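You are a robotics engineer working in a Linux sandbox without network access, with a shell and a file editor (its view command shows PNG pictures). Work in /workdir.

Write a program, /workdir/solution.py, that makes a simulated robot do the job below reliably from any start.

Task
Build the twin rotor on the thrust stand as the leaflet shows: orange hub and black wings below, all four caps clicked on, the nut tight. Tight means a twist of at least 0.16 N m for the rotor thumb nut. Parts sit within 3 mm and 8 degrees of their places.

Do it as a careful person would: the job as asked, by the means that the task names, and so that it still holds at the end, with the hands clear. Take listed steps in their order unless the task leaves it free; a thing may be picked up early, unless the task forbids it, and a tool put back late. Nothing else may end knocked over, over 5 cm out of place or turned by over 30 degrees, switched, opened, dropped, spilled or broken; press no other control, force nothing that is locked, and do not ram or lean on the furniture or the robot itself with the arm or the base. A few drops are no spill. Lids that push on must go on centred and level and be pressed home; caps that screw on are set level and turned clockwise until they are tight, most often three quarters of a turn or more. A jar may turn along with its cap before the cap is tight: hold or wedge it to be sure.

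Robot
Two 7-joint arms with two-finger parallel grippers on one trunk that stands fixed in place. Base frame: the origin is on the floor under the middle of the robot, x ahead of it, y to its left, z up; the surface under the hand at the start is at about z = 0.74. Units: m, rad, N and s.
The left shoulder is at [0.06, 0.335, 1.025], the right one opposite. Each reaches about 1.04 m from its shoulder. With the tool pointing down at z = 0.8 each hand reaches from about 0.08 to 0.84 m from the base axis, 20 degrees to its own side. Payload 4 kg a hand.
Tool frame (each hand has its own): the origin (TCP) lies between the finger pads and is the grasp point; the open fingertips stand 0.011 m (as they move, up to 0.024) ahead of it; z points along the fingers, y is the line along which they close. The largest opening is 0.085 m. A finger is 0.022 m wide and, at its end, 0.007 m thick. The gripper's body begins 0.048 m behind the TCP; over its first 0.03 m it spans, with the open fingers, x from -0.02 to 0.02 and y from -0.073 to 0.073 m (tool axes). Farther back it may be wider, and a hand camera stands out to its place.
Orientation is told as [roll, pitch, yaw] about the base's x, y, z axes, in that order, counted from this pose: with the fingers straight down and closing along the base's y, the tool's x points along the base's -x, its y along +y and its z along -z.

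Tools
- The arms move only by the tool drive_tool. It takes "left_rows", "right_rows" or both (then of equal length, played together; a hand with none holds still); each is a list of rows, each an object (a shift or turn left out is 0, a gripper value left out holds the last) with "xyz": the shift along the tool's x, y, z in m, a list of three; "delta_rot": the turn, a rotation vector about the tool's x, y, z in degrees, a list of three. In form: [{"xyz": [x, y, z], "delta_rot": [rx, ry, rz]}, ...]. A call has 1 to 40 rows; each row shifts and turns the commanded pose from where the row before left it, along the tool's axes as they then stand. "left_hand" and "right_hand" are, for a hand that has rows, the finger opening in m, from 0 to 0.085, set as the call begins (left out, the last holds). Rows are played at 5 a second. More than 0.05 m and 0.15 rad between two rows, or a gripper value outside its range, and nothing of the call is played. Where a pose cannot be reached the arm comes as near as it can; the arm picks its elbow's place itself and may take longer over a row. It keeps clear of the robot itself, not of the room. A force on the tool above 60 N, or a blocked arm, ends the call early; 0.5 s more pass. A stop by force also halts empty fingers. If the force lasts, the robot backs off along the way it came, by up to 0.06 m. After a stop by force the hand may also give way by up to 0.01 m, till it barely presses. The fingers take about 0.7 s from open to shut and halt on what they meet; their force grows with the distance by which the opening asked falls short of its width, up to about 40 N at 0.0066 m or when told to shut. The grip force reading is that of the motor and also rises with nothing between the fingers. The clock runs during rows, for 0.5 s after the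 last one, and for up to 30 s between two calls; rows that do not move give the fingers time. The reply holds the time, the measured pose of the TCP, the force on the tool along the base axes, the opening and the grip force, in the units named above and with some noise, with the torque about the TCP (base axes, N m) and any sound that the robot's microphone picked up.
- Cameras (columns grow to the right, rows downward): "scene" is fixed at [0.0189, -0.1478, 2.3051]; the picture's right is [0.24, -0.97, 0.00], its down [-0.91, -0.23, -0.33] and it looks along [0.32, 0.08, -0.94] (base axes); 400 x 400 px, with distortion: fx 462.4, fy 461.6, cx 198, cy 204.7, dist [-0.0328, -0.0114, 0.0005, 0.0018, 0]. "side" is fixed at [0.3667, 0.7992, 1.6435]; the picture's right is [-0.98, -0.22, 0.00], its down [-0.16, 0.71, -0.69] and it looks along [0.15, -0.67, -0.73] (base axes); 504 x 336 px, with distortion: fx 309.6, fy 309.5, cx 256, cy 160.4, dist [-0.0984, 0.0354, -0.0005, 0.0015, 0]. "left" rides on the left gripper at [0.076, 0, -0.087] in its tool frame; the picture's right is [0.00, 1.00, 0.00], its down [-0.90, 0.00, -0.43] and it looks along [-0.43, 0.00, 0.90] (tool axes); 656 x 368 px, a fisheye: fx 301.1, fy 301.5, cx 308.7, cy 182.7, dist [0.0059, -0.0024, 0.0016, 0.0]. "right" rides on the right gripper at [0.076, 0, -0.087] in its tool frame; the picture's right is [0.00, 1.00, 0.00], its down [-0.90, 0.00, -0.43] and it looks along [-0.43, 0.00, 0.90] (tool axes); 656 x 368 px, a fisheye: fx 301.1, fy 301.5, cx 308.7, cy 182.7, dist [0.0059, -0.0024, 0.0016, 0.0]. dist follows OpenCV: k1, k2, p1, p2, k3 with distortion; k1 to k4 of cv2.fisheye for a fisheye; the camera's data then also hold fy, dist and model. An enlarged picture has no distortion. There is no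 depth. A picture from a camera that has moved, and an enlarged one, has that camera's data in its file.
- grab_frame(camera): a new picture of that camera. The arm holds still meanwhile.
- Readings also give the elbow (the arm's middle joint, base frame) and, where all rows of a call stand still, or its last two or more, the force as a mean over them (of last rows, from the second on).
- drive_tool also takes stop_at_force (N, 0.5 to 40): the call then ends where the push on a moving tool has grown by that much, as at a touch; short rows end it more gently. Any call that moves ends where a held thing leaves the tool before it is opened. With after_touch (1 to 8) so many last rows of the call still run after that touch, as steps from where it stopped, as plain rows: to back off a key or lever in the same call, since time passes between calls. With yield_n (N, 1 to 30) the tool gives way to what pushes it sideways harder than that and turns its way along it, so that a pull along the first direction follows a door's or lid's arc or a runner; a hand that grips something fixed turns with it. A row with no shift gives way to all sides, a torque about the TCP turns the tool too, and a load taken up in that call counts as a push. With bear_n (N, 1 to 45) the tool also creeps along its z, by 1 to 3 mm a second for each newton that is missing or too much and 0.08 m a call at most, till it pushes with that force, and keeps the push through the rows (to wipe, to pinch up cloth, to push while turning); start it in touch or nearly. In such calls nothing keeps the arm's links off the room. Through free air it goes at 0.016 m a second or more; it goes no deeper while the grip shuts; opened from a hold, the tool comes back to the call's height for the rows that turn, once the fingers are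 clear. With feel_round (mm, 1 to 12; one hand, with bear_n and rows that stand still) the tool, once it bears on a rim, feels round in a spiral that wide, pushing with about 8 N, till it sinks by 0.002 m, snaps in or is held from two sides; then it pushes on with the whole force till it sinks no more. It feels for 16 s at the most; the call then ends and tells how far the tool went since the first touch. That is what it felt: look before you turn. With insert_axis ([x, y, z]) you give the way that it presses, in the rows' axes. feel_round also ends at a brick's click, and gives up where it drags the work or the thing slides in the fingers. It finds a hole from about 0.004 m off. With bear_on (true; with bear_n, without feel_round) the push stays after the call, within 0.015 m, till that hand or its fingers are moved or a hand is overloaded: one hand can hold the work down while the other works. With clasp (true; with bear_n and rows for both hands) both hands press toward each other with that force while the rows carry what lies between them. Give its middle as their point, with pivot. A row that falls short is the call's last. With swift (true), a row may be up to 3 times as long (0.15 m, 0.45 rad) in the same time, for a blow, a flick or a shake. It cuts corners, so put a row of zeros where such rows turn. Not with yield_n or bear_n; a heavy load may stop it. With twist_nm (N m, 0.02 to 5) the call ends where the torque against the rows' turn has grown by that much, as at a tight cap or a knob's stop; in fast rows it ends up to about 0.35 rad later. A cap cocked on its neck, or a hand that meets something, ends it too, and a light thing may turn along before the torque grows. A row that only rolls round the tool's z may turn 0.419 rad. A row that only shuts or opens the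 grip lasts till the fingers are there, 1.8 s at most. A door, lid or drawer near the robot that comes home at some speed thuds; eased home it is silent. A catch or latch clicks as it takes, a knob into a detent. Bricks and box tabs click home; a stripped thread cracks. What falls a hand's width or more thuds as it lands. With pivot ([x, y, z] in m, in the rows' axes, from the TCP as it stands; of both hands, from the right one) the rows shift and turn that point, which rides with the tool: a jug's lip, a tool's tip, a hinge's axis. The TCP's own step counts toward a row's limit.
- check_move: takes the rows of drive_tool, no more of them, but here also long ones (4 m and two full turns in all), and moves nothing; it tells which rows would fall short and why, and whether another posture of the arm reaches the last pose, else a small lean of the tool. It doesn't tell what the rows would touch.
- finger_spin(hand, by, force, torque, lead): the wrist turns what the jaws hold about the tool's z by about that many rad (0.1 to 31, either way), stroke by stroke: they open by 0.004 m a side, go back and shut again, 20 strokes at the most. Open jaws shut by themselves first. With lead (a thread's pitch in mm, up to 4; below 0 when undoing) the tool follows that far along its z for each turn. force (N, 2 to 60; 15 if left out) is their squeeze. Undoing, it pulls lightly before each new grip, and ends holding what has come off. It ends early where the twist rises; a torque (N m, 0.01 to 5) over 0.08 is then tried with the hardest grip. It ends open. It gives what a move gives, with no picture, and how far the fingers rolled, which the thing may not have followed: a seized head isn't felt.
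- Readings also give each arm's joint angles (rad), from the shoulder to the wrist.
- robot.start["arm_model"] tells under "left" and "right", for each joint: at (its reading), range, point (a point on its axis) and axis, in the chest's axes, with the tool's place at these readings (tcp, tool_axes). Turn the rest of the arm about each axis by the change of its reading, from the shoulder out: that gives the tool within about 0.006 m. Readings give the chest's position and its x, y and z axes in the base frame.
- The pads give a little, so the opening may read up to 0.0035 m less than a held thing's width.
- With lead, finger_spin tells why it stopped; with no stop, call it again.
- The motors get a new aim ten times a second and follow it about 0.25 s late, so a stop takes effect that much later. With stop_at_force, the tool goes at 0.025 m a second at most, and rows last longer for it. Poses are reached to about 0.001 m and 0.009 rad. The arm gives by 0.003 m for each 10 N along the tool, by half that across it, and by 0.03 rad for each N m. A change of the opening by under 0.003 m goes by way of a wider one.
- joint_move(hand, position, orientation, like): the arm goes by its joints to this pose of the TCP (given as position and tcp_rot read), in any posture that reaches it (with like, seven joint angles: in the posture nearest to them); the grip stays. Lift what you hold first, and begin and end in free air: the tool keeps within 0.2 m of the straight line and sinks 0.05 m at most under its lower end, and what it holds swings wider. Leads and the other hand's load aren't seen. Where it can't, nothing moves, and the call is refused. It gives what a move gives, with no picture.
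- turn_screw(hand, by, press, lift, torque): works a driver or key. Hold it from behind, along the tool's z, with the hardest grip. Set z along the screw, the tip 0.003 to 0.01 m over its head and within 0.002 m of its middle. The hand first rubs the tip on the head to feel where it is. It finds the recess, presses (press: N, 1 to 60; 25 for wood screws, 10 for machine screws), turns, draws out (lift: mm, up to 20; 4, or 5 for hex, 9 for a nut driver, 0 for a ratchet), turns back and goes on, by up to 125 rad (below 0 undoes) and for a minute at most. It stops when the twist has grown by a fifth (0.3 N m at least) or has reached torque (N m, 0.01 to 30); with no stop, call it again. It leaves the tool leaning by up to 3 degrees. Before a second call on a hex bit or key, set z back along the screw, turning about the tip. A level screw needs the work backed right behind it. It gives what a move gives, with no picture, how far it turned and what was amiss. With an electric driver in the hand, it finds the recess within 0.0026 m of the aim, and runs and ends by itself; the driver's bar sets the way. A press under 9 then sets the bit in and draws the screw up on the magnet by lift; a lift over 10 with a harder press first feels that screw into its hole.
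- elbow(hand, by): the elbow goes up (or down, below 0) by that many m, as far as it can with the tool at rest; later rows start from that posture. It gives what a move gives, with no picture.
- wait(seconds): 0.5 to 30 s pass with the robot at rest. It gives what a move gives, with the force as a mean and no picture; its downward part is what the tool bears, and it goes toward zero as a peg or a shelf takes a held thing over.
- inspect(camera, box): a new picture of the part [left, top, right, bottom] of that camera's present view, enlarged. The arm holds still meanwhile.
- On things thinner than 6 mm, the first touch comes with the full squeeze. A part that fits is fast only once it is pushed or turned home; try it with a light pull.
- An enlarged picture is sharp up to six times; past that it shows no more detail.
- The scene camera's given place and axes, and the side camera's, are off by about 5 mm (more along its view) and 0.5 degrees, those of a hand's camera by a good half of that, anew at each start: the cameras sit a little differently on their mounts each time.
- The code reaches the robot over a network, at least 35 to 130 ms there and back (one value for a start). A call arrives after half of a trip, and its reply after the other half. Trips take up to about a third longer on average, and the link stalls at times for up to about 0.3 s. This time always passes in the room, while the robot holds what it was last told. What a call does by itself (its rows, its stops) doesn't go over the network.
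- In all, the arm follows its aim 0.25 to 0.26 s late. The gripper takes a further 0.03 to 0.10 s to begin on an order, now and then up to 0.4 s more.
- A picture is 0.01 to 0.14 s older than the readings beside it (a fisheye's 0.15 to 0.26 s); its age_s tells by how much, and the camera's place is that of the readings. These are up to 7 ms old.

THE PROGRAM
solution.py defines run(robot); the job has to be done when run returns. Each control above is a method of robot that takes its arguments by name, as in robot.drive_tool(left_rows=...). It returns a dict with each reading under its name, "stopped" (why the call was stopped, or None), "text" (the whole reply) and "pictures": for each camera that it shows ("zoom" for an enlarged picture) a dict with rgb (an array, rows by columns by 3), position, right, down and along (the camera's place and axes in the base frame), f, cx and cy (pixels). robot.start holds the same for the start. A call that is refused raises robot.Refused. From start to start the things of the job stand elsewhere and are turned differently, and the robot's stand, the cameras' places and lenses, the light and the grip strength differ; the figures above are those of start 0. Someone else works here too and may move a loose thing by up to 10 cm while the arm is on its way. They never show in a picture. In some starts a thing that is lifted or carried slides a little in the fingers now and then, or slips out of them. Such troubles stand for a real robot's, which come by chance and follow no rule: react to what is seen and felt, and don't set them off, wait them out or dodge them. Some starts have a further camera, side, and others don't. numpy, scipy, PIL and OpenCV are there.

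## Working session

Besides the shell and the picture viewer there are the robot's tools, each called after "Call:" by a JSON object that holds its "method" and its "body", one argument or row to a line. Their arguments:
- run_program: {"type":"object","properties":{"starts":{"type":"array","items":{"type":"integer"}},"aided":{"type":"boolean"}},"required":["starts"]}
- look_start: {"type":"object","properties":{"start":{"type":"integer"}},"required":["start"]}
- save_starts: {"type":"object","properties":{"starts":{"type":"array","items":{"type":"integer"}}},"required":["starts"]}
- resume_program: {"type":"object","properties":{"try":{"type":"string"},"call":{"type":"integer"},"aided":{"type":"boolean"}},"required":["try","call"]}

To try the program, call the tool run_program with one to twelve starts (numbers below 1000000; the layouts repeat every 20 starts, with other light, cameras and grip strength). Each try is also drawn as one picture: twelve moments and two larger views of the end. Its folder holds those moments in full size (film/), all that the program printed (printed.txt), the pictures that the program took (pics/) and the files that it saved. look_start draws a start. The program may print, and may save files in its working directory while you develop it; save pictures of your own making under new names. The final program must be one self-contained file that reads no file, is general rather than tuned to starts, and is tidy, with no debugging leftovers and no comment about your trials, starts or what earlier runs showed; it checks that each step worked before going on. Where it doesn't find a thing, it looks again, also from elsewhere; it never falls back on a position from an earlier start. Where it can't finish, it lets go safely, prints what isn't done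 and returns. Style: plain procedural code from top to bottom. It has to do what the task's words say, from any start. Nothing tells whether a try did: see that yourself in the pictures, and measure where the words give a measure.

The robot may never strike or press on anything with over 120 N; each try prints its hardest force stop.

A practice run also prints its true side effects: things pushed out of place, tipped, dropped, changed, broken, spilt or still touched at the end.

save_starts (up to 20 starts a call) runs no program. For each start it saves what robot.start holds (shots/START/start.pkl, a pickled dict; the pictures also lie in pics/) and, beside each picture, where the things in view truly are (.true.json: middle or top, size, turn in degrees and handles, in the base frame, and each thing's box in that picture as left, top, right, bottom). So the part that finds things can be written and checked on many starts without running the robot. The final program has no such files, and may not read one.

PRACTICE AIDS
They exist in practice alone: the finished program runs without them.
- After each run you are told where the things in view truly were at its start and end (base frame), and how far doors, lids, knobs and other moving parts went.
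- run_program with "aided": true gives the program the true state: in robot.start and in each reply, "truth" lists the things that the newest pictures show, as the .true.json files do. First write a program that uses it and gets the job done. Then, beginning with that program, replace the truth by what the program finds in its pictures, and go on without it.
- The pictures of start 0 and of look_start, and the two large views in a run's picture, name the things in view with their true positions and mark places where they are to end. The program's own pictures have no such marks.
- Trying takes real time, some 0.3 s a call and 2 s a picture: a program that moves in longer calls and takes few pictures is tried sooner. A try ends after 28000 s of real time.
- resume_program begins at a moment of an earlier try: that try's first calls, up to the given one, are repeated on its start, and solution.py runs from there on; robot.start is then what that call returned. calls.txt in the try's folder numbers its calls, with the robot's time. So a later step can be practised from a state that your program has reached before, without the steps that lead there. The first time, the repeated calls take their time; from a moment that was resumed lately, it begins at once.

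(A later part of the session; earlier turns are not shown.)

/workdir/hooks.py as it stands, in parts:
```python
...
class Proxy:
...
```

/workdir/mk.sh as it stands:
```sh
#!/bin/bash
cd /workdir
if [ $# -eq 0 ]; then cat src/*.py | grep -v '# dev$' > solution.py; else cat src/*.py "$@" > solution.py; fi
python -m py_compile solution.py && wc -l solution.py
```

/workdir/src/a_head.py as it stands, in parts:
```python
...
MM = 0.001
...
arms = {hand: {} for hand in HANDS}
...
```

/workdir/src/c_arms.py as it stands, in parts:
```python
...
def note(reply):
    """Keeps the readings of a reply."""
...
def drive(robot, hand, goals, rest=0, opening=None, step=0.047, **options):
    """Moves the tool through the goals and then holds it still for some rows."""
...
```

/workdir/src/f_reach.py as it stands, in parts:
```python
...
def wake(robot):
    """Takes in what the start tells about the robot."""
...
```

```bash
cd /workdir && cut -c1-330 runs/012_start19/detail.txt
```

```text
[80/121 c38 #15] left [-1.31  0.23  3.05 -0.39  0.68  0.56 -0.26  0.4  -1.15] [454.9 120.3 739.7 | -0.0 -0.0 0.1]
[109/164 c50 #20] right [-0.16  0.75 -0.87  2.92  1.08  1.46 -0.5   0.23 -0.65] [454.9 120.4 740.0 | -0.0 -0.0 0.2]
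[109/235 c50 #20] leaflet 0.76; rest 0.77; rest 0.44; panel 0.74; orange hub 0.78; blue hub 0.70; motor 0.76; motor 0.59; black wing 0.86; black wing 0.80; white wing 0.95; white wing 0.87; nut 0.82; cap 0.99; cap 0.95; cap 0.91; cap 0.87; spacer 0.78
[109/235 c50 #20] checkpoint 0
[109/239 c50 #20] motor right tilt +38 cost 1.5 from [347.6 113.8 739.9 | 0.0 -0.0 0.0]
[146/275 c54 #22]    seen [346.6 114.8 739.9 | 0.0 0.0 0.0] 0.97 moved [-1.0 1.0 -0.0 | 0.0 0.0 0.0]
[155/285 c61 #22]    settle 2.82/9.2 1.09/9.7 0.38/8.7 0.27/11.4 1.03/8.7 0.72/11.4
[163/293 c68 #22]    settle 0.93/4.3 0.50/8.6 1.19/10.0 0.08/9.9 0.28/8.7 0.53/3.3
[164/296 c69 #22]    shut 43.9 [ 0.4 -0.4  1. ] 43.8 [-0.1 -0.0 -0.1 | -0.0 0.0 0.0]
[170/307 c74 #23]    held [-1.1 0.3 0.0 | 0.0 -0.1 0.0] 0.85
[170/307 c74 #23]    free [-0.6 0.3 0.1 | 0.2 -1.0 0.0] 0.97
[176/315 c80 #23]    settle 5.62/4.2 0.75/8.2 1.08/4.6 0.86/6.0 0.72/4.6 0.69/4.6
[181/322 c81 #23]    lower to 137.5: [-0.9 -0.1 142.0 | -0.5 0.1 0.0] [-0.5 -0.2 -0.6] stopped in row 22 (right hand): the force on the tool change 
[194/343 c82 #23]    feel: [-1.1 0.3 62.5 | -0.5 0.2 0.0] [ 0.2 -0.2 -0.6] t: 193.5
left_position: [0.4199, 0.5501, 1.0801]
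left_tcp_rot: [0.002, 0.0, 2.601]
left_ft_force: [0.2, -0.1, -0.6]
left_mean force: [0.08, -0.02, 0.07]
left_torque: [-0.01, 0.0, 0.01]
left_width: 0.0855
left_grip_force: 0.0
left_joint angles: [-0.55, 0.267, 0.003, 1.435, -0.002, 1.442, 1.094]
left_elbow: [0.1534, 0.3916, 1.4309]
right_position: [0.4458, 0.1201, 0.8703]
right_tcp_rot: [0.009, -0.6
[196/348 c83 #23]    lower to 4.0: [-1.1 0.4 4.8 | -0.4 0.2 0.1] [ 0.6  0.1 -0.6]  
[199/352 c84 #23]    lower to -3.0: [-1.3 0.3 -0.0 | -0.5 0.2 0.0] [ 0.3 -0.1  0.3] stopped in row 8 (right hand): the force on the tool changed 
[203/360 c88 #24]    after [-0.4 0.5 -0.3 | -0.0 -0.0 0.0] 0.89
[210/366 c90 #24] checkpoint 1
[210/370 c90 #24] orange hub left tilt +38 cost 2.2 from [566.2 380.5 739.4 | -0.0 -0.0 119.8]
[220/384 c94 #26]    seen [566.1 380.5 739.4 | -0.0 -0.0 119.3] 0.90 moved [0.0 0.1 -0.0 | -0.0 -0.0 -0.6]
[225/389 c97 #26]    settle 1.01/7.3 1.17/2.5 0.37/2.5
[233/398 c104 #26]    settle 0.94/9.0 1.00/12.8 1.14/1.6 0.46/1.6 1.03/7.0 0.38/2.5
[234/400 c105 #26]    shut 22.1 [-0.4 -0.1  0.8] 45.3 [-0.1 -0.1 -0.2 | 0.1 0.0 0.0]
[241/414 c110 #27]    held [-0.9 0.1 0.0 | 0.0 -0.1 0.4] 0.87
[241/414 c110 #27]    free [-0.1 0.0 0.3 | -0.1 -0.4 0.3] 0.89
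[247/425 c116 #27]    settle 4.16/7.0 0.42/8.0 1.22/5.4 0.53/7.0 0.63/5.9 1.27/6.1
[252/433 c117 #27]    lower to 117.5: [-0.9 0.6 121.7 | 0.2 -0.0 0.0] [ 1.1  0.3 -0.6] stopped in row 23 (left hand): the force on the tool changed 
[265/456 c118 #27]    feel: [-1.0 0.4 42.7 | 0.1 0.1 0.0] [ 3.1 -2.1  0.5] t: 264.8
left_position: [0.4548, 0.1307, 0.8826]
left_tcp_rot: [-0.005, -0.676, -1.574]
left_ft_force: [3.1, -2.1, 0.5]
left_mean force: [2.76, -2.03, 0.35]
left_torque: [-0.03, 0.02, 0.0]
left_width: 0.0221
left_grip_force: 44.2
left_joint angles: [0.056, 0.548, 0.061, 1.995, -0.983, 0.895, -0.815]
left_elbow: [0.2827, 0.323, 1.3848]
right_position: [0.4208, -0.5483, 1.0802]
right_tcp_rot: [0.005
[267/461 c119 #27]    lower to 4.0: [-1.1 0.5 4.0 | 0.1 0.1 0.0] [ 3.6 -1.7  0.5]  
[269/465 c120 #27]    lower to -3.0: [-0.9 0.4 -0.5 | 0.1 -0.0 -0.0] [ 1.4 -0.4  0.6] stopped in row 7 (left hand): the force on the tool changed  
[273/473 c124 #28]    after [-0.0 0.6 -0.4 | -0.0 0.0 0.3] 0.82
[273/473 c124 #28]    hub [0.2 0.5 -0.0 | -0.0 0.0 0.5] 0.76
[279/479 c126 #28] checkpoint 2
[279/480 c126 #28] black wing left tilt +15 cost 2.1 from [364.8 261.5 740.7 | 0.9 3.0 -7.2]
[284/490 c130 #30]    seen [364.3 262.0 741.0 | -1.2 2.2 -7.2] 1.00 moved [-0.5 0.4 0.3 | -2.2 -0.8 0.0]
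[294/501 c137 #30]    settle 0.28/9.7 0.42/6.4 0.79/7.7 0.65/5.8 0.65/5.8 1.10/5.9
[301/511 c144 #30]    settle 0.92/5.6 1.01/8.1 1.15/5.6 0.12/6.5 0.55/5.6 0.39/9.1
[303/513 c145 #30]    shut 15.9 [ 0.6 -0.6 -1.1] 44.8 [-0.1 -0.1 0.0 | -0.4 0.2 0.2]
[311/536 c150 #31]    held [-0.1 0.1 0.0 | -0.0 0.1 -0.5] 0.99
[311/536 c150 #31]    free [0.5 0.1 0.4 | -0.0 0.2 -0.5] 0.99
[311/536 c150 #31]    hub [0.1 -0.2 -0.0 | 0.0 -0.0 -0.2] 0.90
[317/550 c156 #31]    settle 5.69/4.4 0.52/5.1 1.21/6.2 0.59/9.1 0.78/6.3 0.56/6.4
[319/555 c157 #31]    lower to 17.0: [-0.3 0.1 17.4 | 0.1 -0.2 -0.3] [-0.6  0.3 -0.4]  
[320/559 c158 #31]    lower to 4.0: [-0.6 -0.1 4.2 | 0.1 -0.2 -0.3] [ 0.1 -0.2 -0.5]  
[323/565 c159 #31]    lower to -3.0: [-0.7 0.0 0.1 | 0.1 -0.2 -0.3] [0.4 0.9 1.5] stopped in row 8 (left hand): the force on the tool changed  
[327/573 c163 #32]    after [-0.1 0.1 0.6 | -0.0 4.5 -0.3] 0.92
[327/573 c163 #32]    hub [0.2 -0.2 -0.0 | 0.0 0.0 0.2] 0.83
[332/580 c165 #32] checkpoint 3
[332/588 c165 #32] black wing left tilt +15 cost 3.7 from [352.3 331.3 743.8 | -2.3 -0.2 85.5]
[347/607 c169 #34]    seen [351.7 332.2 744.7 | 0.1 -0.6 85.3] 0.95 moved [0.9 0.7 0.9 | 2.4 -0.4 -0.2]
[351/612 c171 #34]    settle 1.76/2.1 0.37/3.9
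[358/621 c178 #34]    settle 1.98/4.6 0.73/7.0 0.56/11.0 0.55/7.0 0.91/5.3 0.55/8.4
[360/624 c179 #34]    shut 16.2 [-0.8  0.3  0.5] 44.6 [-0.1 0.0 0.0 | 0.0 0.0 -0.0]
[370/648 c184 #35]    held [0.0 0.2 -0.0 | -0.0 0.2 -0.6] 0.98
[370/648 c184 #35]    free [-0.5 0.2 -0.4 | -0.2 0.5 -0.5] 0.98
[370/648 c184 #35]    hub [-0.1 0.0 -0.0 | 0.0 -0.0 -0.0] 0.64
[376/659 c190 #35]    settle 4.91/8.6 0.47/4.6 0.68/4.6 0.71/10.0 1.25/4.6 0.80/4.6
[378/663 c191 #35]    lower to 17.0: [0.3 1.2 17.1 | 0.5 -0.2 0.1] [ 0.  -2.   1.5]  
[380/667 c192 #35]    lower to 4.0: [0.4 0.4 3.7 | 0.5 -0.2 0.1] [-0.5 -0.4  0.1]  
[382/671 c193 #35]    lower to -3.0: [0.7 0.6 0.9 | 0.5 -0.2 0.1] [-0.6  0.8  0.7] stopped in row 7 (left hand): the force on the tool changed  
[386/680 c197 #36]    after [-0.1 -0.6 -0.2 | 0.0 2.6 0.0] 0.99
[386/680 c197 #36]    hub [-0.5 -0.1 -0.0 | 0.0 -0.0 -0.9] 0.85
[392/687 c199 #36] checkpoint 4
[392/692 c199 #36] cap left tilt +25 cost 1.8 from [570.0 227.4 739.9 | 0.0 -0.0 0.0]
[405/709 c203 #38]    seen [569.5 227.7 739.8 | 0.0 -0.0 0.0] 0.98 moved [-0.4 0.2 -0.1 | 0.0 0.0 0.0]
[414/720 c210 #38]    settle 2.91/3.7 0.98/4.2 1.19/9.9 0.93/4.2 0.84/4.2 1.35/5.6
[421/730 c217 #38]    settle 0.91/5.7 0.87/10.3 0.56/5.9 0.82/4.2 0.96/5.3 0.86/9.8
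[423/733 c218 #38]    shut 15.7 [ 0.2  1.2 -0.4] 44.9 [0.1 0.0 -0.0 | 0.0 0.0 -0.0]
[429/753 c223 #39]    held [-0.6 -0.0 -0.0 | -0.0 -0.0 0.0] 0.89
[429/753 c223 #39]    free [-1.6 0.2 -0.7 | 0.2 -2.2 0.0] 0.96
[429/753 c223 #39]    hub [0.1 0.1 -0.0 | -0.0 0.0 -0.2] 0.83
[435/770 c229 #39]    settle 5.59/6.8 1.51/5.2 0.71/8.1 1.04/10.1 0.50/8.1 0.46/6.3
[438/776 c230 #39]    lower to 5.0: [-0.1 -0.4 4.7 | 0.0 0.3 0.3] [ 0.1  0.1 -0.1]  
[442/789 c231 #39]    lower to -12.0: [-0.3 -0.8 -0.1 | -0.3 0.3 -0.1] [-0.6  0.   2.1] stopped in row 17 (left hand): the force on the tool changed heard: snap
[446/800 c235 #40]    after [-0.0 0.3 0.1 | 0.0 -0.0 0.0] 0.96
[446/800 c235 #40]    hub [0.2 0.3 -0.0 | -0.0 0.0 0.2] 0.91
[452/808 c237 #40] checkpoint 5
[452/811 c237 #40] cap right tilt -15 cost 2.2 from [256.0 192.2 740.0 | -0.0 -0.0 0.0]
[461/832 c241 #42]    seen [255.5 193.3 740.0 | -0.0 -0.0 0.0] 0.98 moved [-0.5 1.2 -0.0 | -0.0 -0.0 0.0]
[470/846 c248 #42]    settle 0.98/0.3 0.90/0.3 0.83/0.3 0.55/0.3 0.63/0.3 0.66/0.3
[478/857 c255 #42]    settle 0.78/2.0 0.85/0.3 0.75/0.3 0.69/0.3 0.90/0.3 0.70/0.3
[479/860 c256 #42]    shut 15.8 [ 0.5 -0.2 -0.3] 44.4 [0.0 0.1 0.0 | -0.0 0.0 0.0]
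[487/884 c261 #43]    held [0.1 -0.1 0.0 | -0.0 0.0 0.0] 0.51
[487/884 c261 #43]    free [0.1 -0.1 0.1 | -0.0 0.3 0.0] 0.51
[487/884 c261 #43]    hub [-0.3 -0.1 0.0 | -0.0 -0.0 -0.1] 0.95
[494/898 c267 #43]    settle 3.79/2.1 0.56/2.1 0.43/2.1 0.49/2.1 1.03/5.8 0.96/5.8
[496/903 c268 #43]    lower to 5.0: [-0.1 1.0 6.9 | -0.2 -0.3 -0.2] [-0.7 -0.5  2.1]  
[500/918 c269 #43]    lower to -12.0: [-0.0 0.6 0.0 | 0.1 0.2 -0.0] [-4.  -4.7 23. ]  heard: snap
[505/930 c273 #44]    after [-0.0 0.0 0.0 | 0.0 0.0 -0.0] 0.00
[505/930 c273 #44]    hub [-0.3 0.2 0.0 | -0.0 -0.0 1.0] 0.90
[510/937 c275 #44] checkpoint 6
[510/939 c275 #44] spacer left tilt +38 cost 2.4 from [570.7 302.6 739.8 | -0.0 0.0 0.0]
[520/956 c279 #46]    seen [570.3 303.5 739.8 | -0.0 0.0 0.0] 0.82 moved [-0.4 0.9 -0.0 | -0.0 -0.0 0.0]
[526/964 c283 #46]    settle 2.96/3.5 1.26/3.5 0.53/15.2 0.32/2.7
[534/974 c290 #46]    settle 0.99/2.7 1.09/5.5 0.35/2.7 0.59/8.9 0.52/9.0 0.54/5.6
[535/977 c291 #46]    shut 21.6 [-0.1 -0.2  0.5] 45.2 [0.0 -0.1 0.1 | 0.0 0.0 -0.0]
[543/998 c296 #47]    held [-1.2 0.0 0.0 | 0.0 0.1 0.0] 0.94
[543/998 c296 #47]    free [-1.7 0.1 0.0 | -0.0 1.4 0.0] 0.99
[549/1012 c302 #47]    settle 7.20/7.5 0.84/2.7 0.68/3.4 0.83/6.3 0.76/3.4 0.73/3.4
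[554/1023 c303 #47]    lower to 83.5: [-0.7 -0.6 88.7 | 0.1 -0.0 0.1] [-0.6  0.6 -0.2] stopped in row 22 (left hand): the force on the tool changed 
[562/1042 c304 #47]    feel: [-0.7 -0.2 9.0 | 0.3 0.1 -0.1] [-0.2 -0.5 -0.1] t: 562.4
left_position: [0.4552, 0.1316, 0.872]
left_tcp_rot: [-0.004, -0.662, -1.569]
left_ft_force: [-0.2, -0.5, -0.1]
left_mean force: [-0.2, -0.09, -0.07]
left_torque: [-0.03, 0.02, -0.01]
left_width: 0.0216
left_grip_force: 45.0
left_joint angles: [-0.03, 0.569, -0.066, 2.0, -0.939, 0.812, -0.848]
left_elbow: [0.2849, 0.342, 1.379]
right_position: [0.4224, -0.5489, 1.0795]
right_tcp_rot: [-0.
[563/1044 c305 #47]    lower to 4.0: [-0.7 0.5 4.1 | 0.3 0.1 -0.1] [1.2 1.1 0.5]  
[566/1051 c306 #47]    lower to -3.0: [-1.0 0.4 -0.2 | 0.3 0.1 -0.1] [-0.3 -0.1 -0.4] stopped in row 8 (left hand): the force on the tool changed  
[570/1062 c310 #48]    after [-0.0 0.2 0.2 | -0.0 -0.0 0.0] 0.79
[575/1070 c312 #48] checkpoint 7
[575/1071 c312 #48] motor right tilt +38 cost 1.9 from [562.8 137.4 739.9 | -0.0 -0.0 0.0]
[583/1087 c316 #50]    seen [563.2 137.3 740.0 | 0.0 0.0 0.0] 0.97 moved [0.5 -0.0 0.1 | 0.0 0.0 0.0]
[590/1097 c321 #50]    settle 1.46/2.7 1.45/2.2 1.19/2.2 0.26/9.4 0.26/1.0
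[598/1109 c328 #50]    settle 0.87/2.7 0.59/11.7 0.40/2.0 1.07/2.0 0.67/2.0 1.30/2.0
[599/1112 c329 #50]    shut 43.8 [0.5 0.1 0. ] 43.7 [0.1 -0.1 -0.2 | 0.0 0.0 0.0]
[605/1128 c334 #51]    held [0.3 0.4 -0.0 | 0.0 -0.2 -0.0] 0.92
[605/1128 c334 #51]    free [-0.1 0.4 -0.2 | 0.2 -0.4 -0.0] 0.92
[611/1141 c340 #51]    settle 4.36/8.1 0.37/7.5 0.42/1.0 0.30/1.0 0.30/1.0 0.76/2.7
[616/1153 c341 #51]    lower to 63.5: [-0.3 -0.1 62.3 | -0.3 -0.2 -0.2] [ 2.  -1.   0.4]  
[620/1161 c342 #51]    lower to 4.0: [-0.6 0.3 4.0 | -0.2 0.2 0.2] [ 3.  -1.6 -0.3]  
[622/1167 c343 #51]    lower to -3.0: [-0.3 -0.1 -0.0 | -0.2 0.1 0.1] [ 3.4  0.5 -0.4] stopped in row 7 (right hand): the force on the tool changed 
[626/1178 c347 #52]    after [-0.4 0.2 -0.6 | -0.0 -0.0 0.0] 0.88
[634/1189 c350 #52] checkpoint 8
[634/1189 c350 #52] blue hub left tilt +0 cost 1.0 from [337.5 -4.3 739.8 | -0.0 0.0 136.4]
[640/1203 c354 #54]    seen [337.0 -3.1 739.5 | 0.0 -0.0 136.2] 0.88 moved [1.2 -0.5 -0.3 | 0.0 -0.0 -0.1]
[649/1216 c361 #54]    settle 3.02/4.8 0.68/4.8 0.79/5.0 0.85/5.4 0.67/4.6 0.63/4.2
[657/1228 c368 #54]    settle 0.31/4.4 0.30/4.4 0.33/7.7 1.69/7.4 0.97/8.5 0.80/6.7
[658/1231 c369 #54]    shut 22.0 [-0.2  0.3  0.6] 44.6 [0.1 0.1 -0.1 | 0.0 0.0 -0.0]
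[665/1247 c374 #55]    held [-0.0 0.1 0.0 | 0.1 0.0 -0.1] 0.87
[665/1247 c374 #55]    free [0.1 0.3 0.7 | 0.6 0.6 -0.1] 0.85
[671/1262 c380 #55]    settle 4.50/6.0 1.41/7.0 0.71/6.5 0.86/7.7 0.87/6.0 0.85/8.1
[676/1274 c381 #55]    lower to 43.5: [-0.5 -0.2 44.3 | -0.2 -0.2 0.4] [2.9 0.4 0.4]  
[679/1279 c382 #55]    lower to 4.0: [-0.4 0.2 2.7 | 0.2 -0.1 0.2] [2.9 1.1 0.5]  
[680/1285 c383 #55]    lower to -3.0: [-0.2 0.1 -0.8 | 0.2 0.2 0.2] [0.8 0.4 0.4] stopped in row 5 (left hand): the force on the tool changed  
[684/1297 c387 #56]    after [-0.3 0.2 -0.8 | -0.0 0.0 0.3] 0.87
[684/1297 c387 #56]    hub [-0.0 0.2 -0.0 | -0.0 0.0 0.3] 0.85
[689/1303 c389 #56] checkpoint 9
[689/1306 c389 #56] white wing right tilt +0 cost 3.0 from [584.9 -196.3 739.2 | -1.9 0.2 168.2]
[699/1323 c393 #58]    seen [585.6 -197.1 740.5 | -2.0 0.4 168.1] 1.00 moved [-0.8 0.6 1.3 | -0.2 0.2 -0.0]
[708/1335 c400 #58]    settle 2.25/4.3 1.04/5.2 1.08/5.2 0.83/4.3 1.13/5.7 1.02/4.8
[715/1345 c407 #58]    settle 0.34/4.7 0.42/7.8 0.80/5.7 1.08/5.6 0.83/8.0 1.34/5.9
[717/1348 c408 #58]    shut 15.9 [-0.8 -0.3  0.1] 45.3 [-0.0 -0.1 -0.0 | -0.0 0.0 0.0]
```

```bash
cd /workdir && for s in 0 1 6; do echo == $s; cut -c1-250 runs/012_start$s/detail.txt | tail -n +4; done; tail -32 runs/012_start0/replies.txt | cut -c1-600
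```

```text
== 0
[101/215 c47 #20] checkpoint 0
[101/222 c47 #20] motor left tilt +38 cost 1.6 from [381.6 -42.7 740.0 | -0.0 -0.0 0.0]
[138/258 c51 #22]    seen [381.3 -43.0 739.8 | -0.0 -0.0 0.0] 0.97 moved [-0.3 -0.3 -0.2 | -0.0 -0.0 0.0]
[146/267 c58 #22]    settle 1.41/4.2 0.78/5.2 0.59/5.2 0.59/4.2 1.12/4.2 1.12/5.8
[154/276 c65 #22]    settle 0.54/4.2 0.48/5.6 0.81/4.6 1.10/4.6 0.88/5.8 0.58/9.1
[155/279 c66 #22]    shut 42.7 [-0.3  0.2  0.7] 39.0 [-0.0 0.1 -0.1 | -0.1 0.0 -0.1]
[163/295 c71 #23]    held [0.1 0.2 -0.1 | 0.0 -0.3 0.0] 0.95
[163/295 c71 #23]    free [-0.3 0.3 -0.2 | 0.0 -0.8 0.0] 0.96
[169/306 c77 #23]    settle 4.45/2.8 0.45/2.8 0.59/8.8 1.50/4.4 0.89/5.4 0.45/5.1
[174/313 c78 #23]    lower to 137.5: [-0.4 0.3 137.3 | -0.0 -0.4 -0.3] [-2.6 -1.5 -0.5]  
[180/323 c79 #23]    lower to 4.0: [-0.2 0.0 2.9 | 0.1 -0.4 -0.5] [-2.7 -2.  -0.2]  
[182/326 c80 #23]    lower to -3.0: [-0.5 0.3 -0.3 | 0.1 -0.4 -0.4] [-2.2 -0.8  0.5] stopped in row 6 (left hand): the force on the tool changed  
[186/335 c84 #24]    after [-0.4 0.1 -0.6 | 0.0 -0.0 -0.0] 0.86
[192/340 c86 #24] checkpoint 1
[192/345 c86 #24] orange hub right tilt +38 cost 2.2 from [617.3 228.5 739.7 | -0.0 -0.0 18.6]
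[206/362 c90 #26]    seen [616.9 227.9 739.6 | -0.0 -0.0 18.7] 0.88 moved [-0.5 -0.5 -0.0 | 0.0 -0.0 0.1]
[212/369 c94 #26]    settle 0.97/11.9 0.93/9.3 0.26/7.4 0.27/3.5
[219/377 c101 #26]    settle 1.29/9.3 0.51/8.9 1.17/3.5 0.95/8.2 0.55/4.7 1.10/7.2
[221/379 c102 #26]    shut 22.3 [-0.3  0.6  0.8] 39.7 [-0.2 -0.0 -0.2 | -0.0 0.0 -0.0]
[227/393 c107 #27]    held [-1.6 0.3 0.1 | 0.0 -0.1 -0.1] 0.78
[227/394 c107 #27]    free [-0.6 0.4 0.8 | 0.1 0.1 -0.3] 0.85
[236/409 c113 #27]    settle 169.54/2158.0 19.42/254.9 19.60/252.9 19.58/252.9 19.58/252.9 19.58/252.9
[239/413 c114 #27]    lower to 117.5: [-18.6 4.7 138.3 | -0.1 -0.2 -14.4] [ 0.2  0.5 -0.1] stopped in row 13 (right hand): the force on the tool change 
[252/438 c115 #27]    feel: [-40.7 10.1 103.7 | 0.8 -1.0 -14.0] [0.7 1.1 0.1] t: 252.0
left_position: [0.4179, 0.5491, 1.0814]
left_tcp_rot: [-0.002, -0.002, 2.601]
left_ft_force: [0.2, 0.2, 0.6]
left_mean force: [-0.05, 0.0, -0.04]
left_torque: [0.01, -0.01, -0.01]
left_width: 0.0521
left_grip_force: 0.0
left_joint angles: [-0.63, 0.264, -0.108, 1.438, 0.031, 1.442, 1.063]
left_elbow: [0.1435, 0.3962, 1.4303]
right_position: [0.5614, 0.0499, 0.9453]
right_tcp_rot: [-0.022,
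[253/441 c116 #27]    lower to 4.0: [-42.3 9.1 101.9 | 0.9 -0.9 -14.1] [0.1 2.3 2. ] stopped in row 4 (right hand): the force on the tool changed 
[255/444 c117 #27]    lower to -3.0: [-42.1 9.3 102.0 | 0.9 -0.9 -14.1] [0.  3.5 1.7] stopped in row 5 (right hand): the force on the tool changed 
[255/444 c117 #27]    NOT SEATED
== 1
[104/239 c48 #20] checkpoint 0
[104/242 c48 #20] motor right tilt +38 cost 1.8 from [371.2 -274.7 739.9 | 0.0 -0.0 0.0]
[139/273 c52 #22]    seen [371.8 -275.1 740.0 | 0.0 -0.0 0.0] 0.97 moved [0.7 -0.4 0.1 | 0.0 -0.0 0.0]
[148/283 c59 #22]    settle 1.27/6.4 0.75/8.7 0.40/3.3 0.91/8.3 0.47/6.5 0.34/8.3
[152/287 c62 #22]    settle 1.03/3.5 0.92/3.5 0.27/2.7
[153/289 c63 #22]    shut 44.1 [0.8 0.5 1. ] 30.1 [0.0 0.1 -0.3 | -0.2 -0.3 0.2]
[160/302 c68 #23]    held [-1.2 -0.4 0.0 | -0.0 -0.1 0.0] 0.96
[160/302 c68 #23]    free [-1.0 -0.5 0.0 | -0.4 -0.6 0.0] 0.98
[166/311 c74 #23]    settle 4.67/7.9 1.44/5.8 1.05/7.5 1.06/6.0 1.17/7.7 0.89/7.3
[171/317 c75 #23]    lower to 137.5: [-0.8 -0.5 138.5 | -0.3 0.2 -0.2] [ 0.1 -0.6 -1.2]  
[177/325 c76 #23]    lower to 4.0: [-1.0 -0.7 3.4 | -0.1 0.2 -0.3] [-3.  -0.9 -0.8]  
[179/329 c77 #23]    lower to -3.0: [-1.0 -0.6 -0.2 | -0.3 0.2 -0.2] [-0.5 -0.2  1.1] stopped in row 7 (right hand): the force on the tool changed 
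[183/336 c81 #24]    after [-0.4 -0.4 -0.3 | 0.0 -0.0 0.0] 0.83
[190/342 c83 #24] checkpoint 1
[190/347 c83 #24] orange hub left tilt +38 cost 1.9 from [290.7 246.8 739.9 | 0.0 -0.0 35.9]
[200/361 c87 #26]    seen [290.3 247.8 739.9 | 0.0 -0.0 37.0] 0.88 moved [0.3 1.1 0.0 | 0.0 -0.0 1.1]
[209/370 c94 #26]    settle 2.30/3.8 1.17/7.1 1.11/9.3 1.18/2.4 1.10/3.8 0.98/10.0
[217/378 c101 #26]    settle 0.74/9.3 0.91/5.6 0.65/3.8 0.43/3.0 0.72/5.2 0.70/6.2
[218/380 c102 #26]    shut 22.1 [0.1 0.7 2.7] 30.0 [0.2 0.2 -0.4 | 0.3 0.1 0.2]
[224/394 c107 #27]    held [1.2 0.1 -0.0 | -0.0 -0.1 1.0] 0.68
[224/394 c107 #27]    free [1.0 0.1 -0.3 | 0.2 -0.3 1.1] 0.69
[230/403 c113 #27]    settle 5.17/17.9 0.36/2.0 0.28/2.0 0.28/2.0 0.53/10.6 0.44/8.2
[236/412 c114 #27]    lower to 117.5: [0.4 -0.3 116.5 | 0.0 -0.1 0.0] [-1.5  0.3 -0.5]  
[241/423 c115 #27]    lower to 4.0: [0.1 -0.2 3.1 | -0.0 0.0 0.0] [-2.3  1.1  1.5]  
[243/427 c116 #27]    lower to -3.0: [0.2 -0.2 -0.0 | -0.0 0.0 0.0] [-2.3  2.1  1.4] stopped in row 7 (left hand): the force on the tool changed  
[247/435 c120 #28]    after [-0.1 -0.4 -0.7 | 0.0 -0.0 0.8] 0.60
[247/435 c120 #28]    hub [0.2 -0.4 -0.0 | 0.0 0.0 0.7] 0.53
[253/442 c122 #28] checkpoint 2
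[253/442 c122 #28] black wing left tilt +15 cost 2.1 from [586.5 330.4 740.4 | 0.3 2.7 99.0]
[260/455 c126 #30]    seen [586.1 330.1 739.8 | -0.8 2.6 99.3] 0.97 moved [-0.2 0.4 -0.6 | -1.1 -0.1 0.3]
[269/466 c133 #30]    settle 0.57/4.4 0.80/4.4 1.46/10.8 0.95/4.4 0.70/8.1 0.89/6.4
[276/474 c140 #30]    settle 1.04/2.8 0.72/6.4 0.63/7.8 0.64/4.4 0.62/7.4 0.49/3.8
[278/476 c141 #30]    shut 15.8 [ 0.3 -0.9 -0.2] 29.7 [0.0 -0.0 0.0 | -0.0 0.0 -0.1]
[284/493 c146 #31]    held [-1.1 0.1 0.0 | 0.0 -0.0 -0.3] 0.98
[284/493 c146 #31]    free [0.2 0.1 1.0 | 0.2 0.4 -0.3] 0.99
[284/493 c146 #31]    hub [0.0 0.0 -0.0 | 0.0 0.0 -0.0] 0.53
[290/505 c152 #31]    settle 6.71/7.8 0.99/5.0 0.96/6.8 0.54/6.8 0.61/11.8 0.40/6.8
[293/510 c153 #31]    lower to 17.0: [-0.3 -0.9 19.1 | -0.1 0.3 0.2] [-0.3 -0.8 -0.3] stopped in row 8 (left hand): the force on the tool changed  
[301/533 c154 #31]    feel: [-1.6 3.3 6.1 | -0.4 1.0 0.4] [ 0.5 -0.8  1.6] t: 301.0
left_position: [0.4509, 0.0701, 0.8428]
left_tcp_rot: [0.011, -0.281, -1.548]
left_ft_force: [0.5, -0.8, 1.6]
left_mean force: [-0.13, 0.06, 6.84]
left_torque: [0.01, 0.02, -0.01]
left_width: 0.0158
left_grip_force: 30.3
left_joint angles: [0.36, 0.562, -0.087, 1.89, -0.368, 0.588, -1.728]
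left_elbow: [0.272, 0.2569, 1.3816]
right_position: [0.4219, -0.5479, 1.0809]
right_tcp_rot: [0.005,
[302/537 c155 #31]    lower to -3.0: [-1.6 3.1 6.1 | -0.4 1.0 0.3] [-0.3  0.2  1. ] stopped in row 5 (left hand): the force on the tool changed  
[302/537 c155 #31]    NOT SEATED
== 6
[109/231 c48 #20] checkpoint 0
[109/237 c48 #20] motor left tilt +38 cost 1.5 from [386.4 -245.7 739.9 | -0.0 -0.0 0.0]
[147/269 c52 #22]    seen [386.8 -245.6 740.1 | -0.0 -0.0 0.0] 0.98 moved [0.4 0.1 0.2 | -0.0 -0.0 0.0]
[156/278 c59 #22]    settle 0.59/8.5 1.03/5.6 1.00/7.9 0.82/4.3 0.99/4.3 0.89/4.3
[164/287 c66 #22]    settle 1.03/5.8 0.85/4.0 0.66/5.8 0.38/4.3 0.30/16.2 0.78/5.8
[165/289 c67 #22]    shut 42.9 [ 0.2 -0.6  2.2] 28.4 [-0.8 -0.1 -1.0 | 0.1 -0.1 -0.0]
[171/302 c72 #23]    held [-1.0 0.1 -0.0 | 0.0 -0.2 0.0] 0.85
[171/302 c72 #23]    free [-0.9 0.1 -0.0 | 0.1 -0.8 0.0] 0.96
[178/311 c78 #23]    settle 5.93/3.4 0.70/2.7 0.49/3.0 0.52/3.0 0.33/14.2 0.40/3.9
[183/318 c79 #23]    lower to 137.5: [-0.4 0.1 136.9 | 0.1 -0.1 -0.1] [ 1.   0.2 -0.6]  
[189/328 c80 #23]    lower to 4.0: [-0.8 0.1 4.4 | 0.2 -0.2 -0.0] [-2.5  1.2  0.1]  
[191/331 c81 #23]    lower to -3.0: [-1.0 0.2 0.3 | 0.1 -0.1 -0.1] [-1.3 -0.5  0. ] stopped in row 8 (left hand): the force on the tool changed  
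[195/339 c85 #24]    after [-0.4 0.1 0.1 | 0.0 -0.0 0.0] 0.86
[202/347 c87 #24] checkpoint 1
[202/352 c87 #24] orange hub right tilt +38 cost 2.2 from [407.2 113.7 740.0 | 0.0 0.0 170.4]
[215/369 c91 #26]    seen [406.3 114.2 740.0 | 0.0 -0.0 170.4] 0.88 moved [0.9 -0.4 0.0 | 0.0 -0.0 -0.0]
[224/379 c98 #26]    settle 0.47/2.3 0.75/2.0 1.11/2.3 0.75/2.0 0.95/2.0 0.98/9.5
[232/387 c105 #26]    settle 1.19/2.0 0.93/2.0 0.55/2.0 0.88/10.5 0.51/1.5 0.51/1.3
[233/389 c106 #26]    shut 22.1 [-0.3  0.4  0.7] 29.2 [-0.0 0.1 -0.1 | -0.0 -0.0 0.1]
[240/404 c111 #27]    held [-1.2 0.5 0.0 | -0.0 -0.1 -0.1] 0.86
[240/404 c111 #27]    free [-1.1 0.5 0.1 | 0.1 -0.3 -0.1] 0.82
[251/423 c117 #27]    settle 185.35/2977.6 15.19/254.5 15.43/245.5 15.36/245.5 15.34/245.5 15.34/245.5
[253/427 c118 #27]    lower to 117.5: [-7.9 -9.6 139.0 | 0.1 -0.0 -14.2] [-1.1  0.1  0.1] stopped in row 9 (right hand): the force on the tool changed 
[261/441 c119 #27]    feel: [-10.9 -13.8 123.4 | 0.3 0.8 -14.2] [0.2 0.1 0.8] t: 260.9
left_position: [0.4196, 0.5482, 1.081]
left_tcp_rot: [-0.005, 0.004, 2.599]
left_ft_force: [0.6, -0.1, 0.9]
left_mean force: [0.02, 0.03, -0.03]
left_torque: [-0.03, -0.01, -0.01]
left_width: 0.0517
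left_grip_force: 0.0
left_joint angles: [-0.726, 0.271, -0.241, 1.438, 0.065, 1.435, 1.03]
left_elbow: [0.1385, 0.4079, 1.4317]
right_position: [0.5379, -0.03, 0.9647]
right_tcp_rot: [-0.002, 
[262/444 c120 #27]    lower to 4.0: [-10.6 -13.9 123.3 | 0.5 1.0 -14.3] [-0.3 -0.3  1. ] stopped in row 3 (right hand): the force on the tool changed 
[264/446 c121 #27]    lower to -3.0: [-10.5 -13.8 123.3 | 0.4 1.0 -14.2] [-0.2  0.9  0.7] stopped in row 5 (right hand): the force on the tool changed 
[264/446 c121 #27]    NOT SEATED
right_width: 0.0223
right_grip_force: 39.6
right_joint angles: [-0.145, 1.538, -2.033, 1.56, 1.613, 1.389, 3.061]
right_elbow: [0.4759, -0.4057, 1.0456]
right joints allow a turn about the tool's z of: [6.109, 0.0]
chest position: [0.0, 0.0001, 1.0248]
chest axes: [[1.0, 0.0, 0.0], [0.0, 1.0, -0.0001], [0.0, 0.0001, 1.0]]
stopped in row 4 (right hand): the force on the tool changed by as much as was asked; the commanded pose now lies on the row's line, as far along as the tool got
117 drive_tool {'right_rows': 40, 'stop_at_force': 5}
t: 254.8
left_position: [0.4179, 0.5491, 1.0814]
left_tcp_rot: [-0.002, -0.002, 2.601]
left_ft_force: [0.0, -0.4, -0.3]
left_torque: [-0.02, -0.01, -0.01]
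left_width: 0.0521
left_grip_force: 0.1
left_joint angles: [-0.63, 0.264, -0.108, 1.438, 0.031, 1.442, 1.063]
left_elbow: [0.1442, 0.3971, 1.4317]
right_position: [0.5606, 0.0513, 0.9436]
right_tcp_rot: [-0.023, -0.647, 1.347]
right_ft_force: [0.0, 3.5, 1.7]
right_torque: [-0.02, 0.03, -0.07]
right_width: 0.0223
right_grip_force: 39.2
right_joint angles: [-0.147, 1.534, -2.03, 1.559, 1.611, 1.386, 3.061]
right_elbow: [0.4713, -0.405, 1.0467]
right joints allow a turn about the tool's z of: [6.109, 0.0]
chest position: [0.0, 0.0002, 1.0248]
chest axes: [[1.0, 0.0, 0.0], [0.0, 1.0, -0.0001], [0.0, 0.0001, 1.0]]
stopped in row 5 (right hand): the force on the tool changed by as much as was asked; the commanded pose now lies on the row's line, as far along as the tool got
118 inspect {'camera': 'right', 'box': [176, 85, 438, 347]}
2.09 times; it has an f, cx and cy of its own
```

```bash
cd /workdir && cat > rep.py <<'E'
import sys,re
# rep.py run first last : compact view of replies
run,a,b=sys.argv[1],int(sys.argv[2]),int(sys.argv[3]); hand=sys.argv[4]
txt=open(f'/workdir/runs/{run}/replies.txt').read()
for m in re.finditer(r'^(\d+) (\w+) (\{.*?\})\n(.*?)(?=^\d+ \w+ \{|\Z)',txt,re.S|re.M):
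    n=int(m[1])
    if a<=n<=b:
        L=m[4].splitlines()
        keep=[l.split(': ',1)[1].replace(', ',' ') for l in L if l.startswith('t:') or (l.startswith(hand+'_') and not re.search('elbow|torque|grip_force|mean',l))]
        other=[l for l in L if not re.match('t:|left_|right_|chest|(left|right) joints allow',l)]
        print(n,m[2],re.sub(r"['{}]",'',m[3])[:90],'|',' '.join(keep),'|',' / '.join(other)[:int(sys.argv[5]) if len(sys.argv)>5 else 200])
E
python rep.py 012_start0 102 110 right; python rep.py 012_start19 406 410 right;  python rep.py 012_start19 82 82 right 600; python rep.py 012_start1 154 154 left 600; python rep.py 012_start19 216 231 left
cat > t2.py <<'E'
def run(robot):
    robot = Proxy(robot)
    wake(robot)
    out = []
    hand = "left"; arm = arms[hand]
    drive(robot, hand, [np.array([0.5, 0.2, 1.0, 0, -0.26, 1.2])], rest=3)
    def go(tag, d, rows=1, rest=0, **kw):
        local = arm["tool"][:3, :3].T @ (np.array(d) * MM / rows)
        r = robot.drive_tool(left_rows=[{"xyz": local.tolist()}] * rows + [{}] * rest, **kw); note(r)
        out.append((tag, d, r["t"], arm["pose"].copy(), arm["joints"].copy()))
    for _ in range(6): go("zero", [0, 0, 0])
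    for ax in range(2):
        for sg in (1, -1):
            for _ in range(14): go("tiny", np.eye(3)[ax] * sg * 0.2)
    for _ in range(4): go("rest", [0, 0, 0], rest=8)
    for k in range(6):
        go("up", [0, 0, 6], rows=1); go("down", [0, 0, -6], rows=6, **({"stop_at_force": 5} if k > 2 else {}))
    for _ in range(20): go("step", [0, 0, -1])
    pickle.dump(out, open("servo.pkl", "wb"))
    print(open("/workdir/mk.sh").read()[:20])
E
./mk.sh hooks.py t2.py
```

```text
102 drive_tool right_rows: 3, right_hand: 0.0 | 220.7 [0.607 0.2242 0.7811] [-0.005 -0.663 0.333] [-0.3 0.6 0.8] 0.0223 [0.695 1.152 -0.525 1.162 1.428 0.744 1.616] | 
103 drive_tool right_rows: 2 | 221.7 [0.6066 0.2249 0.792] [-0.005 -0.663 0.333] [0.3 -0.5 -1.4] 0.0223 [0.693 1.136 -0.536 1.157 1.407 0.757 1.641] | 
104 drive_tool right_rows: 6 | 223.4 [0.5737 0.212 1.0097] [0.007 -0.663 0.319] [0.7 -0.1 -0.3] 0.0223 [0.649 0.84 -0.717 1.087 1.136 1.052 1.958] | 
105 drive_tool right_rows: 36 | 225.8 [0.5718 0.1768 1.0071] [0.01 -0.665 -0.562] [-0.7 0.3 0.8] 0.0223 [1.038 1.243 -0.412 0.059 1.093 1.808 1.702] | right hand out of reach, approached as far as the arm can: row 7 (row 7: joint 4 at its end (1 is at the shoulder); short by 0.003 m and 0.105 rad)
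106 drive_tool right_rows: 33 | 226.6 [0.5717 0.1748 1.0071] [0.014 -0.665 -0.577] [0.2 -0.1 -0.8] 0.0223 [1.042 1.253 -0.408 0.028 1.094 1.822 1.707] | right hand out of reach, approached as far as the arm can: row 1 (row 1: joint 4 at its end (1 is at the shoulder); short by 0.004 m and 0.122 rad)
107 inspect camera: right, box: [176, 82, 440, 347] |  | 2.07 times; it has an f, cx and cy of its own
108 drive_tool right_rows: 17 | 231.6 [0.5569 0.0265 0.9879] [-0.002 -0.663 1.326] [0.0 -0.7 -0.1] 0.0223 [-0.169 1.51 -2.143 1.55 1.569 1.484 3.065] | right hand out of reach, approached as far as the arm can: row 15 (row 15: joint 7 at its end (1 is at the shoulder); short by 0.009 m and 0.122 rad)
109 drive_tool right_rows: 3 | 232.4 [0.5566 0.0267 0.988] [-0.004 -0.661 1.328] [-0.3 0.3 -0.3] 0.0223 [-0.169 1.508 -2.143 1.55 1.569 1.484 3.065] | right hand out of reach, approached as far as the arm can: row 1 (row 1: joint 7 at its end (1 is at the shoulder); short by 0.009 m and 0.122 rad)
110 drive_tool right_rows: 3 | 233.2 [0.5566 0.0267 0.9879] [-0.004 -0.661 1.328] [-0.1 -0.1 -0.9] 0.0223 [-0.169 1.508 -2.143 1.55 1.569 1.484 3.065] | right hand out of reach, approached as far as the arm can: row 1 (row 1: joint 7 at its end (1 is at the shoulder); short by 0.009 m and 0.122 rad)
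406 drive_tool right_rows: 2 | 714.3 [0.5826 -0.1972 0.7728] [0.039 -0.011 -0.209] [-0.5 1.1 -0.3] 0.0277 [-0.04 0.899 -0.471 1.522 0.471 0.808 2.335] | 
407 drive_tool right_rows: 2 | 715.3 [0.5822 -0.1974 0.7711] [0.033 -0.002 -0.209] [0.6 -0.7 0.9] 0.0277 [-0.038 0.906 -0.471 1.513 0.469 0.819 2.339] | 
408 drive_tool right_rows: 3, right_hand: 0.0 | 716.7 [0.5822 -0.1975 0.7711] [0.033 -0.002 -0.209] [-0.8 -0.3 0.1] 0.0159 [-0.038 0.906 -0.471 1.513 0.469 0.819 2.339] | 
409 drive_tool right_rows: 3 | 717.9 [0.581 -0.1976 0.7833] [0.037 -0.01 -0.201] [0.9 -0.4 0.4] 0.0 [-0.047 0.88 -0.483 1.524 0.468 0.827 2.346] | 
410 drive_tool right_rows: 6 | 718.7 [0.583 -0.1971 0.7863] [0.04 -0.019 -0.201] [0.6 0.7 3.6] 0.0 [-0.049 0.876 -0.487 1.522 0.471 0.826 2.342] | stopped in row 2 (right hand): the held thing left the tool; the commanded pose is now the measured one
82 drive_tool right_rows: 2, bear_n: 10, feel_round: 3, insert_axis: [0.6209859870365597, -0.00705429975 | 193.5 [0.4458 0.1201 0.8703] [0.009 -0.672 -0.007] [0.2 -0.2 -0.6] 0.0439 [0.792 0.812 -0.609 1.665 1.37 1.068 1.019] | 
154 drive_tool left_rows: 2, bear_n: 10, feel_round: 3, insert_axis: [0.2657675325873865, -0.004820165645 | 301.0 [0.4509 0.0701 0.8428] [0.011 -0.281 -1.548] [0.5 -0.8 1.6] 0.0158 [0.36 0.562 -0.087 1.89 -0.368 0.588 -1.728] | the left tool went since the first touch: [-0.0046, -0.001, -0.0132] / stopped in row 2 (left hand): it sank and bears again, or is held from two sides; the commanded pose is now the measured one
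216 drive_tool left_rows: 2 | 420.3 [0.5663 0.2336 0.7685] [0.007 -0.442 -1.051] [0.4 -0.1 -0.5] 0.0279 [-0.166 0.784 -0.183 1.883 -0.782 0.37 -1.325] | 
217 drive_tool left_rows: 2 | 421.3 [0.5657 0.2324 0.7695] [-0.001 -0.431 -1.047] [-0.4 0.2 -0.6] 0.0279 [-0.141 0.778 -0.157 1.874 -0.77 0.391 -1.351] | 
218 drive_tool left_rows: 3, left_hand: 0.0 | 422.9 [0.5657 0.2325 0.7695] [-0.001 -0.431 -1.047] [0.2 1.2 -0.4] 0.0157 [-0.143 0.778 -0.157 1.874 -0.77 0.391 -1.351] | 
219 drive_tool left_rows: 2 | 423.9 [0.5663 0.233 0.781] [-0.004 -0.44 -1.046] [-0.2 0.5 -0.4] 0.0157 [-0.143 0.754 -0.148 1.873 -0.764 0.421 -1.36] | 
220 drive_tool left_rows: 6 | 425.7 [0.5554 0.2533 1.0084] [0.004 -0.431 -1.045] [-0.2 0.1 -1.0] 0.0157 [-0.023 0.349 0.082 1.651 -0.499 1.009 -1.758] | 
221 drive_tool left_rows: 4 | 427.1 [0.4525 0.1572 1.0101] [0.002 -0.435 -1.579] [-0.4 -0.6 0.7] 0.0157 [0.052 0.276 -0.066 1.756 -0.466 1.107 -1.468] | 
222 drive_tool left_rows: 7 | 429.1 [0.4558 0.1572 0.8662] [-0.003 -0.43 -1.576] [0.0 -0.3 0.1] 0.0157 [0.005 0.513 -0.14 1.958 -0.571 0.709 -1.246] | 
223 inspect camera: left, box: [184, 82, 430, 328] |  | 2.31 times; it has an f, cx and cy of its own
224 drive_tool left_rows: 2 | 430.3 [0.455 0.1558 0.8599] [-0.003 -0.43 -1.585] [-0.1 0.6 0.1] 0.0157 [0.005 0.527 -0.145 1.963 -0.574 0.693 -1.232] | 
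225 drive_tool left_rows: 2 | 431.3 [0.4557 0.1573 0.861] [0.0 -0.438 -1.576] [0.0 0.2 0.5] 0.0157 [-0.009 0.524 -0.152 1.969 -0.586 0.688 -1.222] | 
226 drive_tool left_rows: 2 | 432.3 [0.4544 0.1567 0.86] [0.005 -0.426 -1.588] [-0.6 -0.2 0.1] 0.0157 [0.005 0.522 -0.147 1.972 -0.576 0.681 -1.227] | 
227 drive_tool left_rows: 2 | 433.3 [0.4555 0.1573 0.8609] [0.0 -0.438 -1.576] [0.0 0.8 0.3] 0.0157 [-0.009 0.524 -0.15 1.969 -0.586 0.688 -1.22] | 
228 drive_tool left_rows: 2 | 434.3 [0.4555 0.1571 0.8609] [-0.004 -0.429 -1.585] [0.9 0.0 0.7] 0.0157 [0.003 0.525 -0.143 1.96 -0.572 0.698 -1.232] | 
229 drive_tool left_rows: 2 | 435.3 [0.4544 0.157 0.8602] [0.0 -0.438 -1.576] [-0.6 0.8 -0.2] 0.0157 [-0.009 0.525 -0.152 1.974 -0.59 0.684 -1.218] | 
230 drive_tool left_rows: 8, stop_at_force: 4 | 437.5 [0.4555 0.1572 0.8523] [0.0 -0.438 -1.576] [0.1 0.1 -0.1] 0.0157 [-0.012 0.543 -0.157 1.977 -0.597 0.665 -1.204] | 
231 drive_tool left_rows: 17, stop_at_force: 25 | 441.9 [0.4557 0.157 0.8475] [0.007 -0.438 -1.587] [-0.6 0.0 2.1] 0.0157 [-0.016 0.552 -0.162 1.984 -0.606 0.646 -1.182] | heard: snap / stopped in row 17 (left hand): the force on the tool changed by as much as was asked; the commanded pose now lies on the row's line, as far along as the tool got
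1377 solution.py
```

Call:
{"method": "run_program", "body": {
  "starts": [0]
}}

```text
start 0: the program ran to its end; ended at 92 s after 99 calls; force stops 0; side effects: none; picture: runs/013_start0/film.png
truly, at the start (base frame, m): ring motor middle [0.381, -0.043, 0.75], turned 1.0 degrees; orange rotor hub middle [0.617, 0.228, 0.757], turned 19.0 degrees; black rotor wing middle [0.385, 0.061, 0.744], turned 1.0 degrees; black rotor wing middle [0.483, 0.388, 0.746], turned 78.0 degrees; spacer sleeve middle [0.477, -0.072, 0.75], turned 12.0 degrees; ring motor middle [0.479, 0.124, 0.75], turned 113.0 degrees; blue rotor hub middle [0.614, -0.453, 0.757], turned 102.0 degrees; white rotor wing middle [0.443, -0.418, 0.744], turned -115.0 degrees; white rotor wing middle [0.79, -0.267, 0.744], turned -72.0 degrees; solar panel middle [0.757, 0.002, 0.748], turned -19.0 degrees; pin cap middle [0.56, 0.419, 0.747], turned 77.0 degrees; pin cap middle [0.362, 0.119, 0.747], turned -121.0 degrees; pin cap middle [0.334, -0.174, 0.747], turned 17.0 degrees; pin cap middle [0.476, -0.017, 0.747], turned -136.0 degrees; rotor thumb nut middle [0.648, 0.032, 0.748], turned -130.0 degrees; wing rest middle [0.47, 0.249, 0.745], turned 78.0 degrees
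truly, at the end (base frame, m): ring motor middle [0.381, -0.043, 0.75], turned 1.0 degrees; orange rotor hub middle [0.617, 0.228, 0.757], turned 19.0 degrees; black rotor wing middle [0.385, 0.061, 0.744], turned 1.0 degrees; black rotor wing middle [0.483, 0.388, 0.746], turned 78.0 degrees; spacer sleeve middle [0.477, -0.072, 0.75], turned 12.0 degrees; ring motor middle [0.479, 0.124, 0.75], turned 113.0 degrees; blue rotor hub middle [0.614, -0.453, 0.757], turned 102.0 degrees; white rotor wing middle [0.443, -0.418, 0.744], turned -115.0 degrees; white rotor wing middle [0.79, -0.267, 0.744], turned -72.0 degrees; solar panel middle [0.757, 0.002, 0.748], turned -19.0 degrees; pin cap middle [0.56, 0.419, 0.747], turned 77.0 degrees; pin cap middle [0.362, 0.119, 0.747], turned -121.0 degrees; pin cap middle [0.334, -0.174, 0.747], turned 17.0 degrees; pin cap middle [0.476, -0.017, 0.747], turned -136.0 degrees; rotor thumb nut middle [0.648, 0.032, 0.748], turned -130.0 degrees; wing rest middle [0.47, 0.249, 0.745], turned 78.0 degrees
#!/bin/bash
cd /work
```

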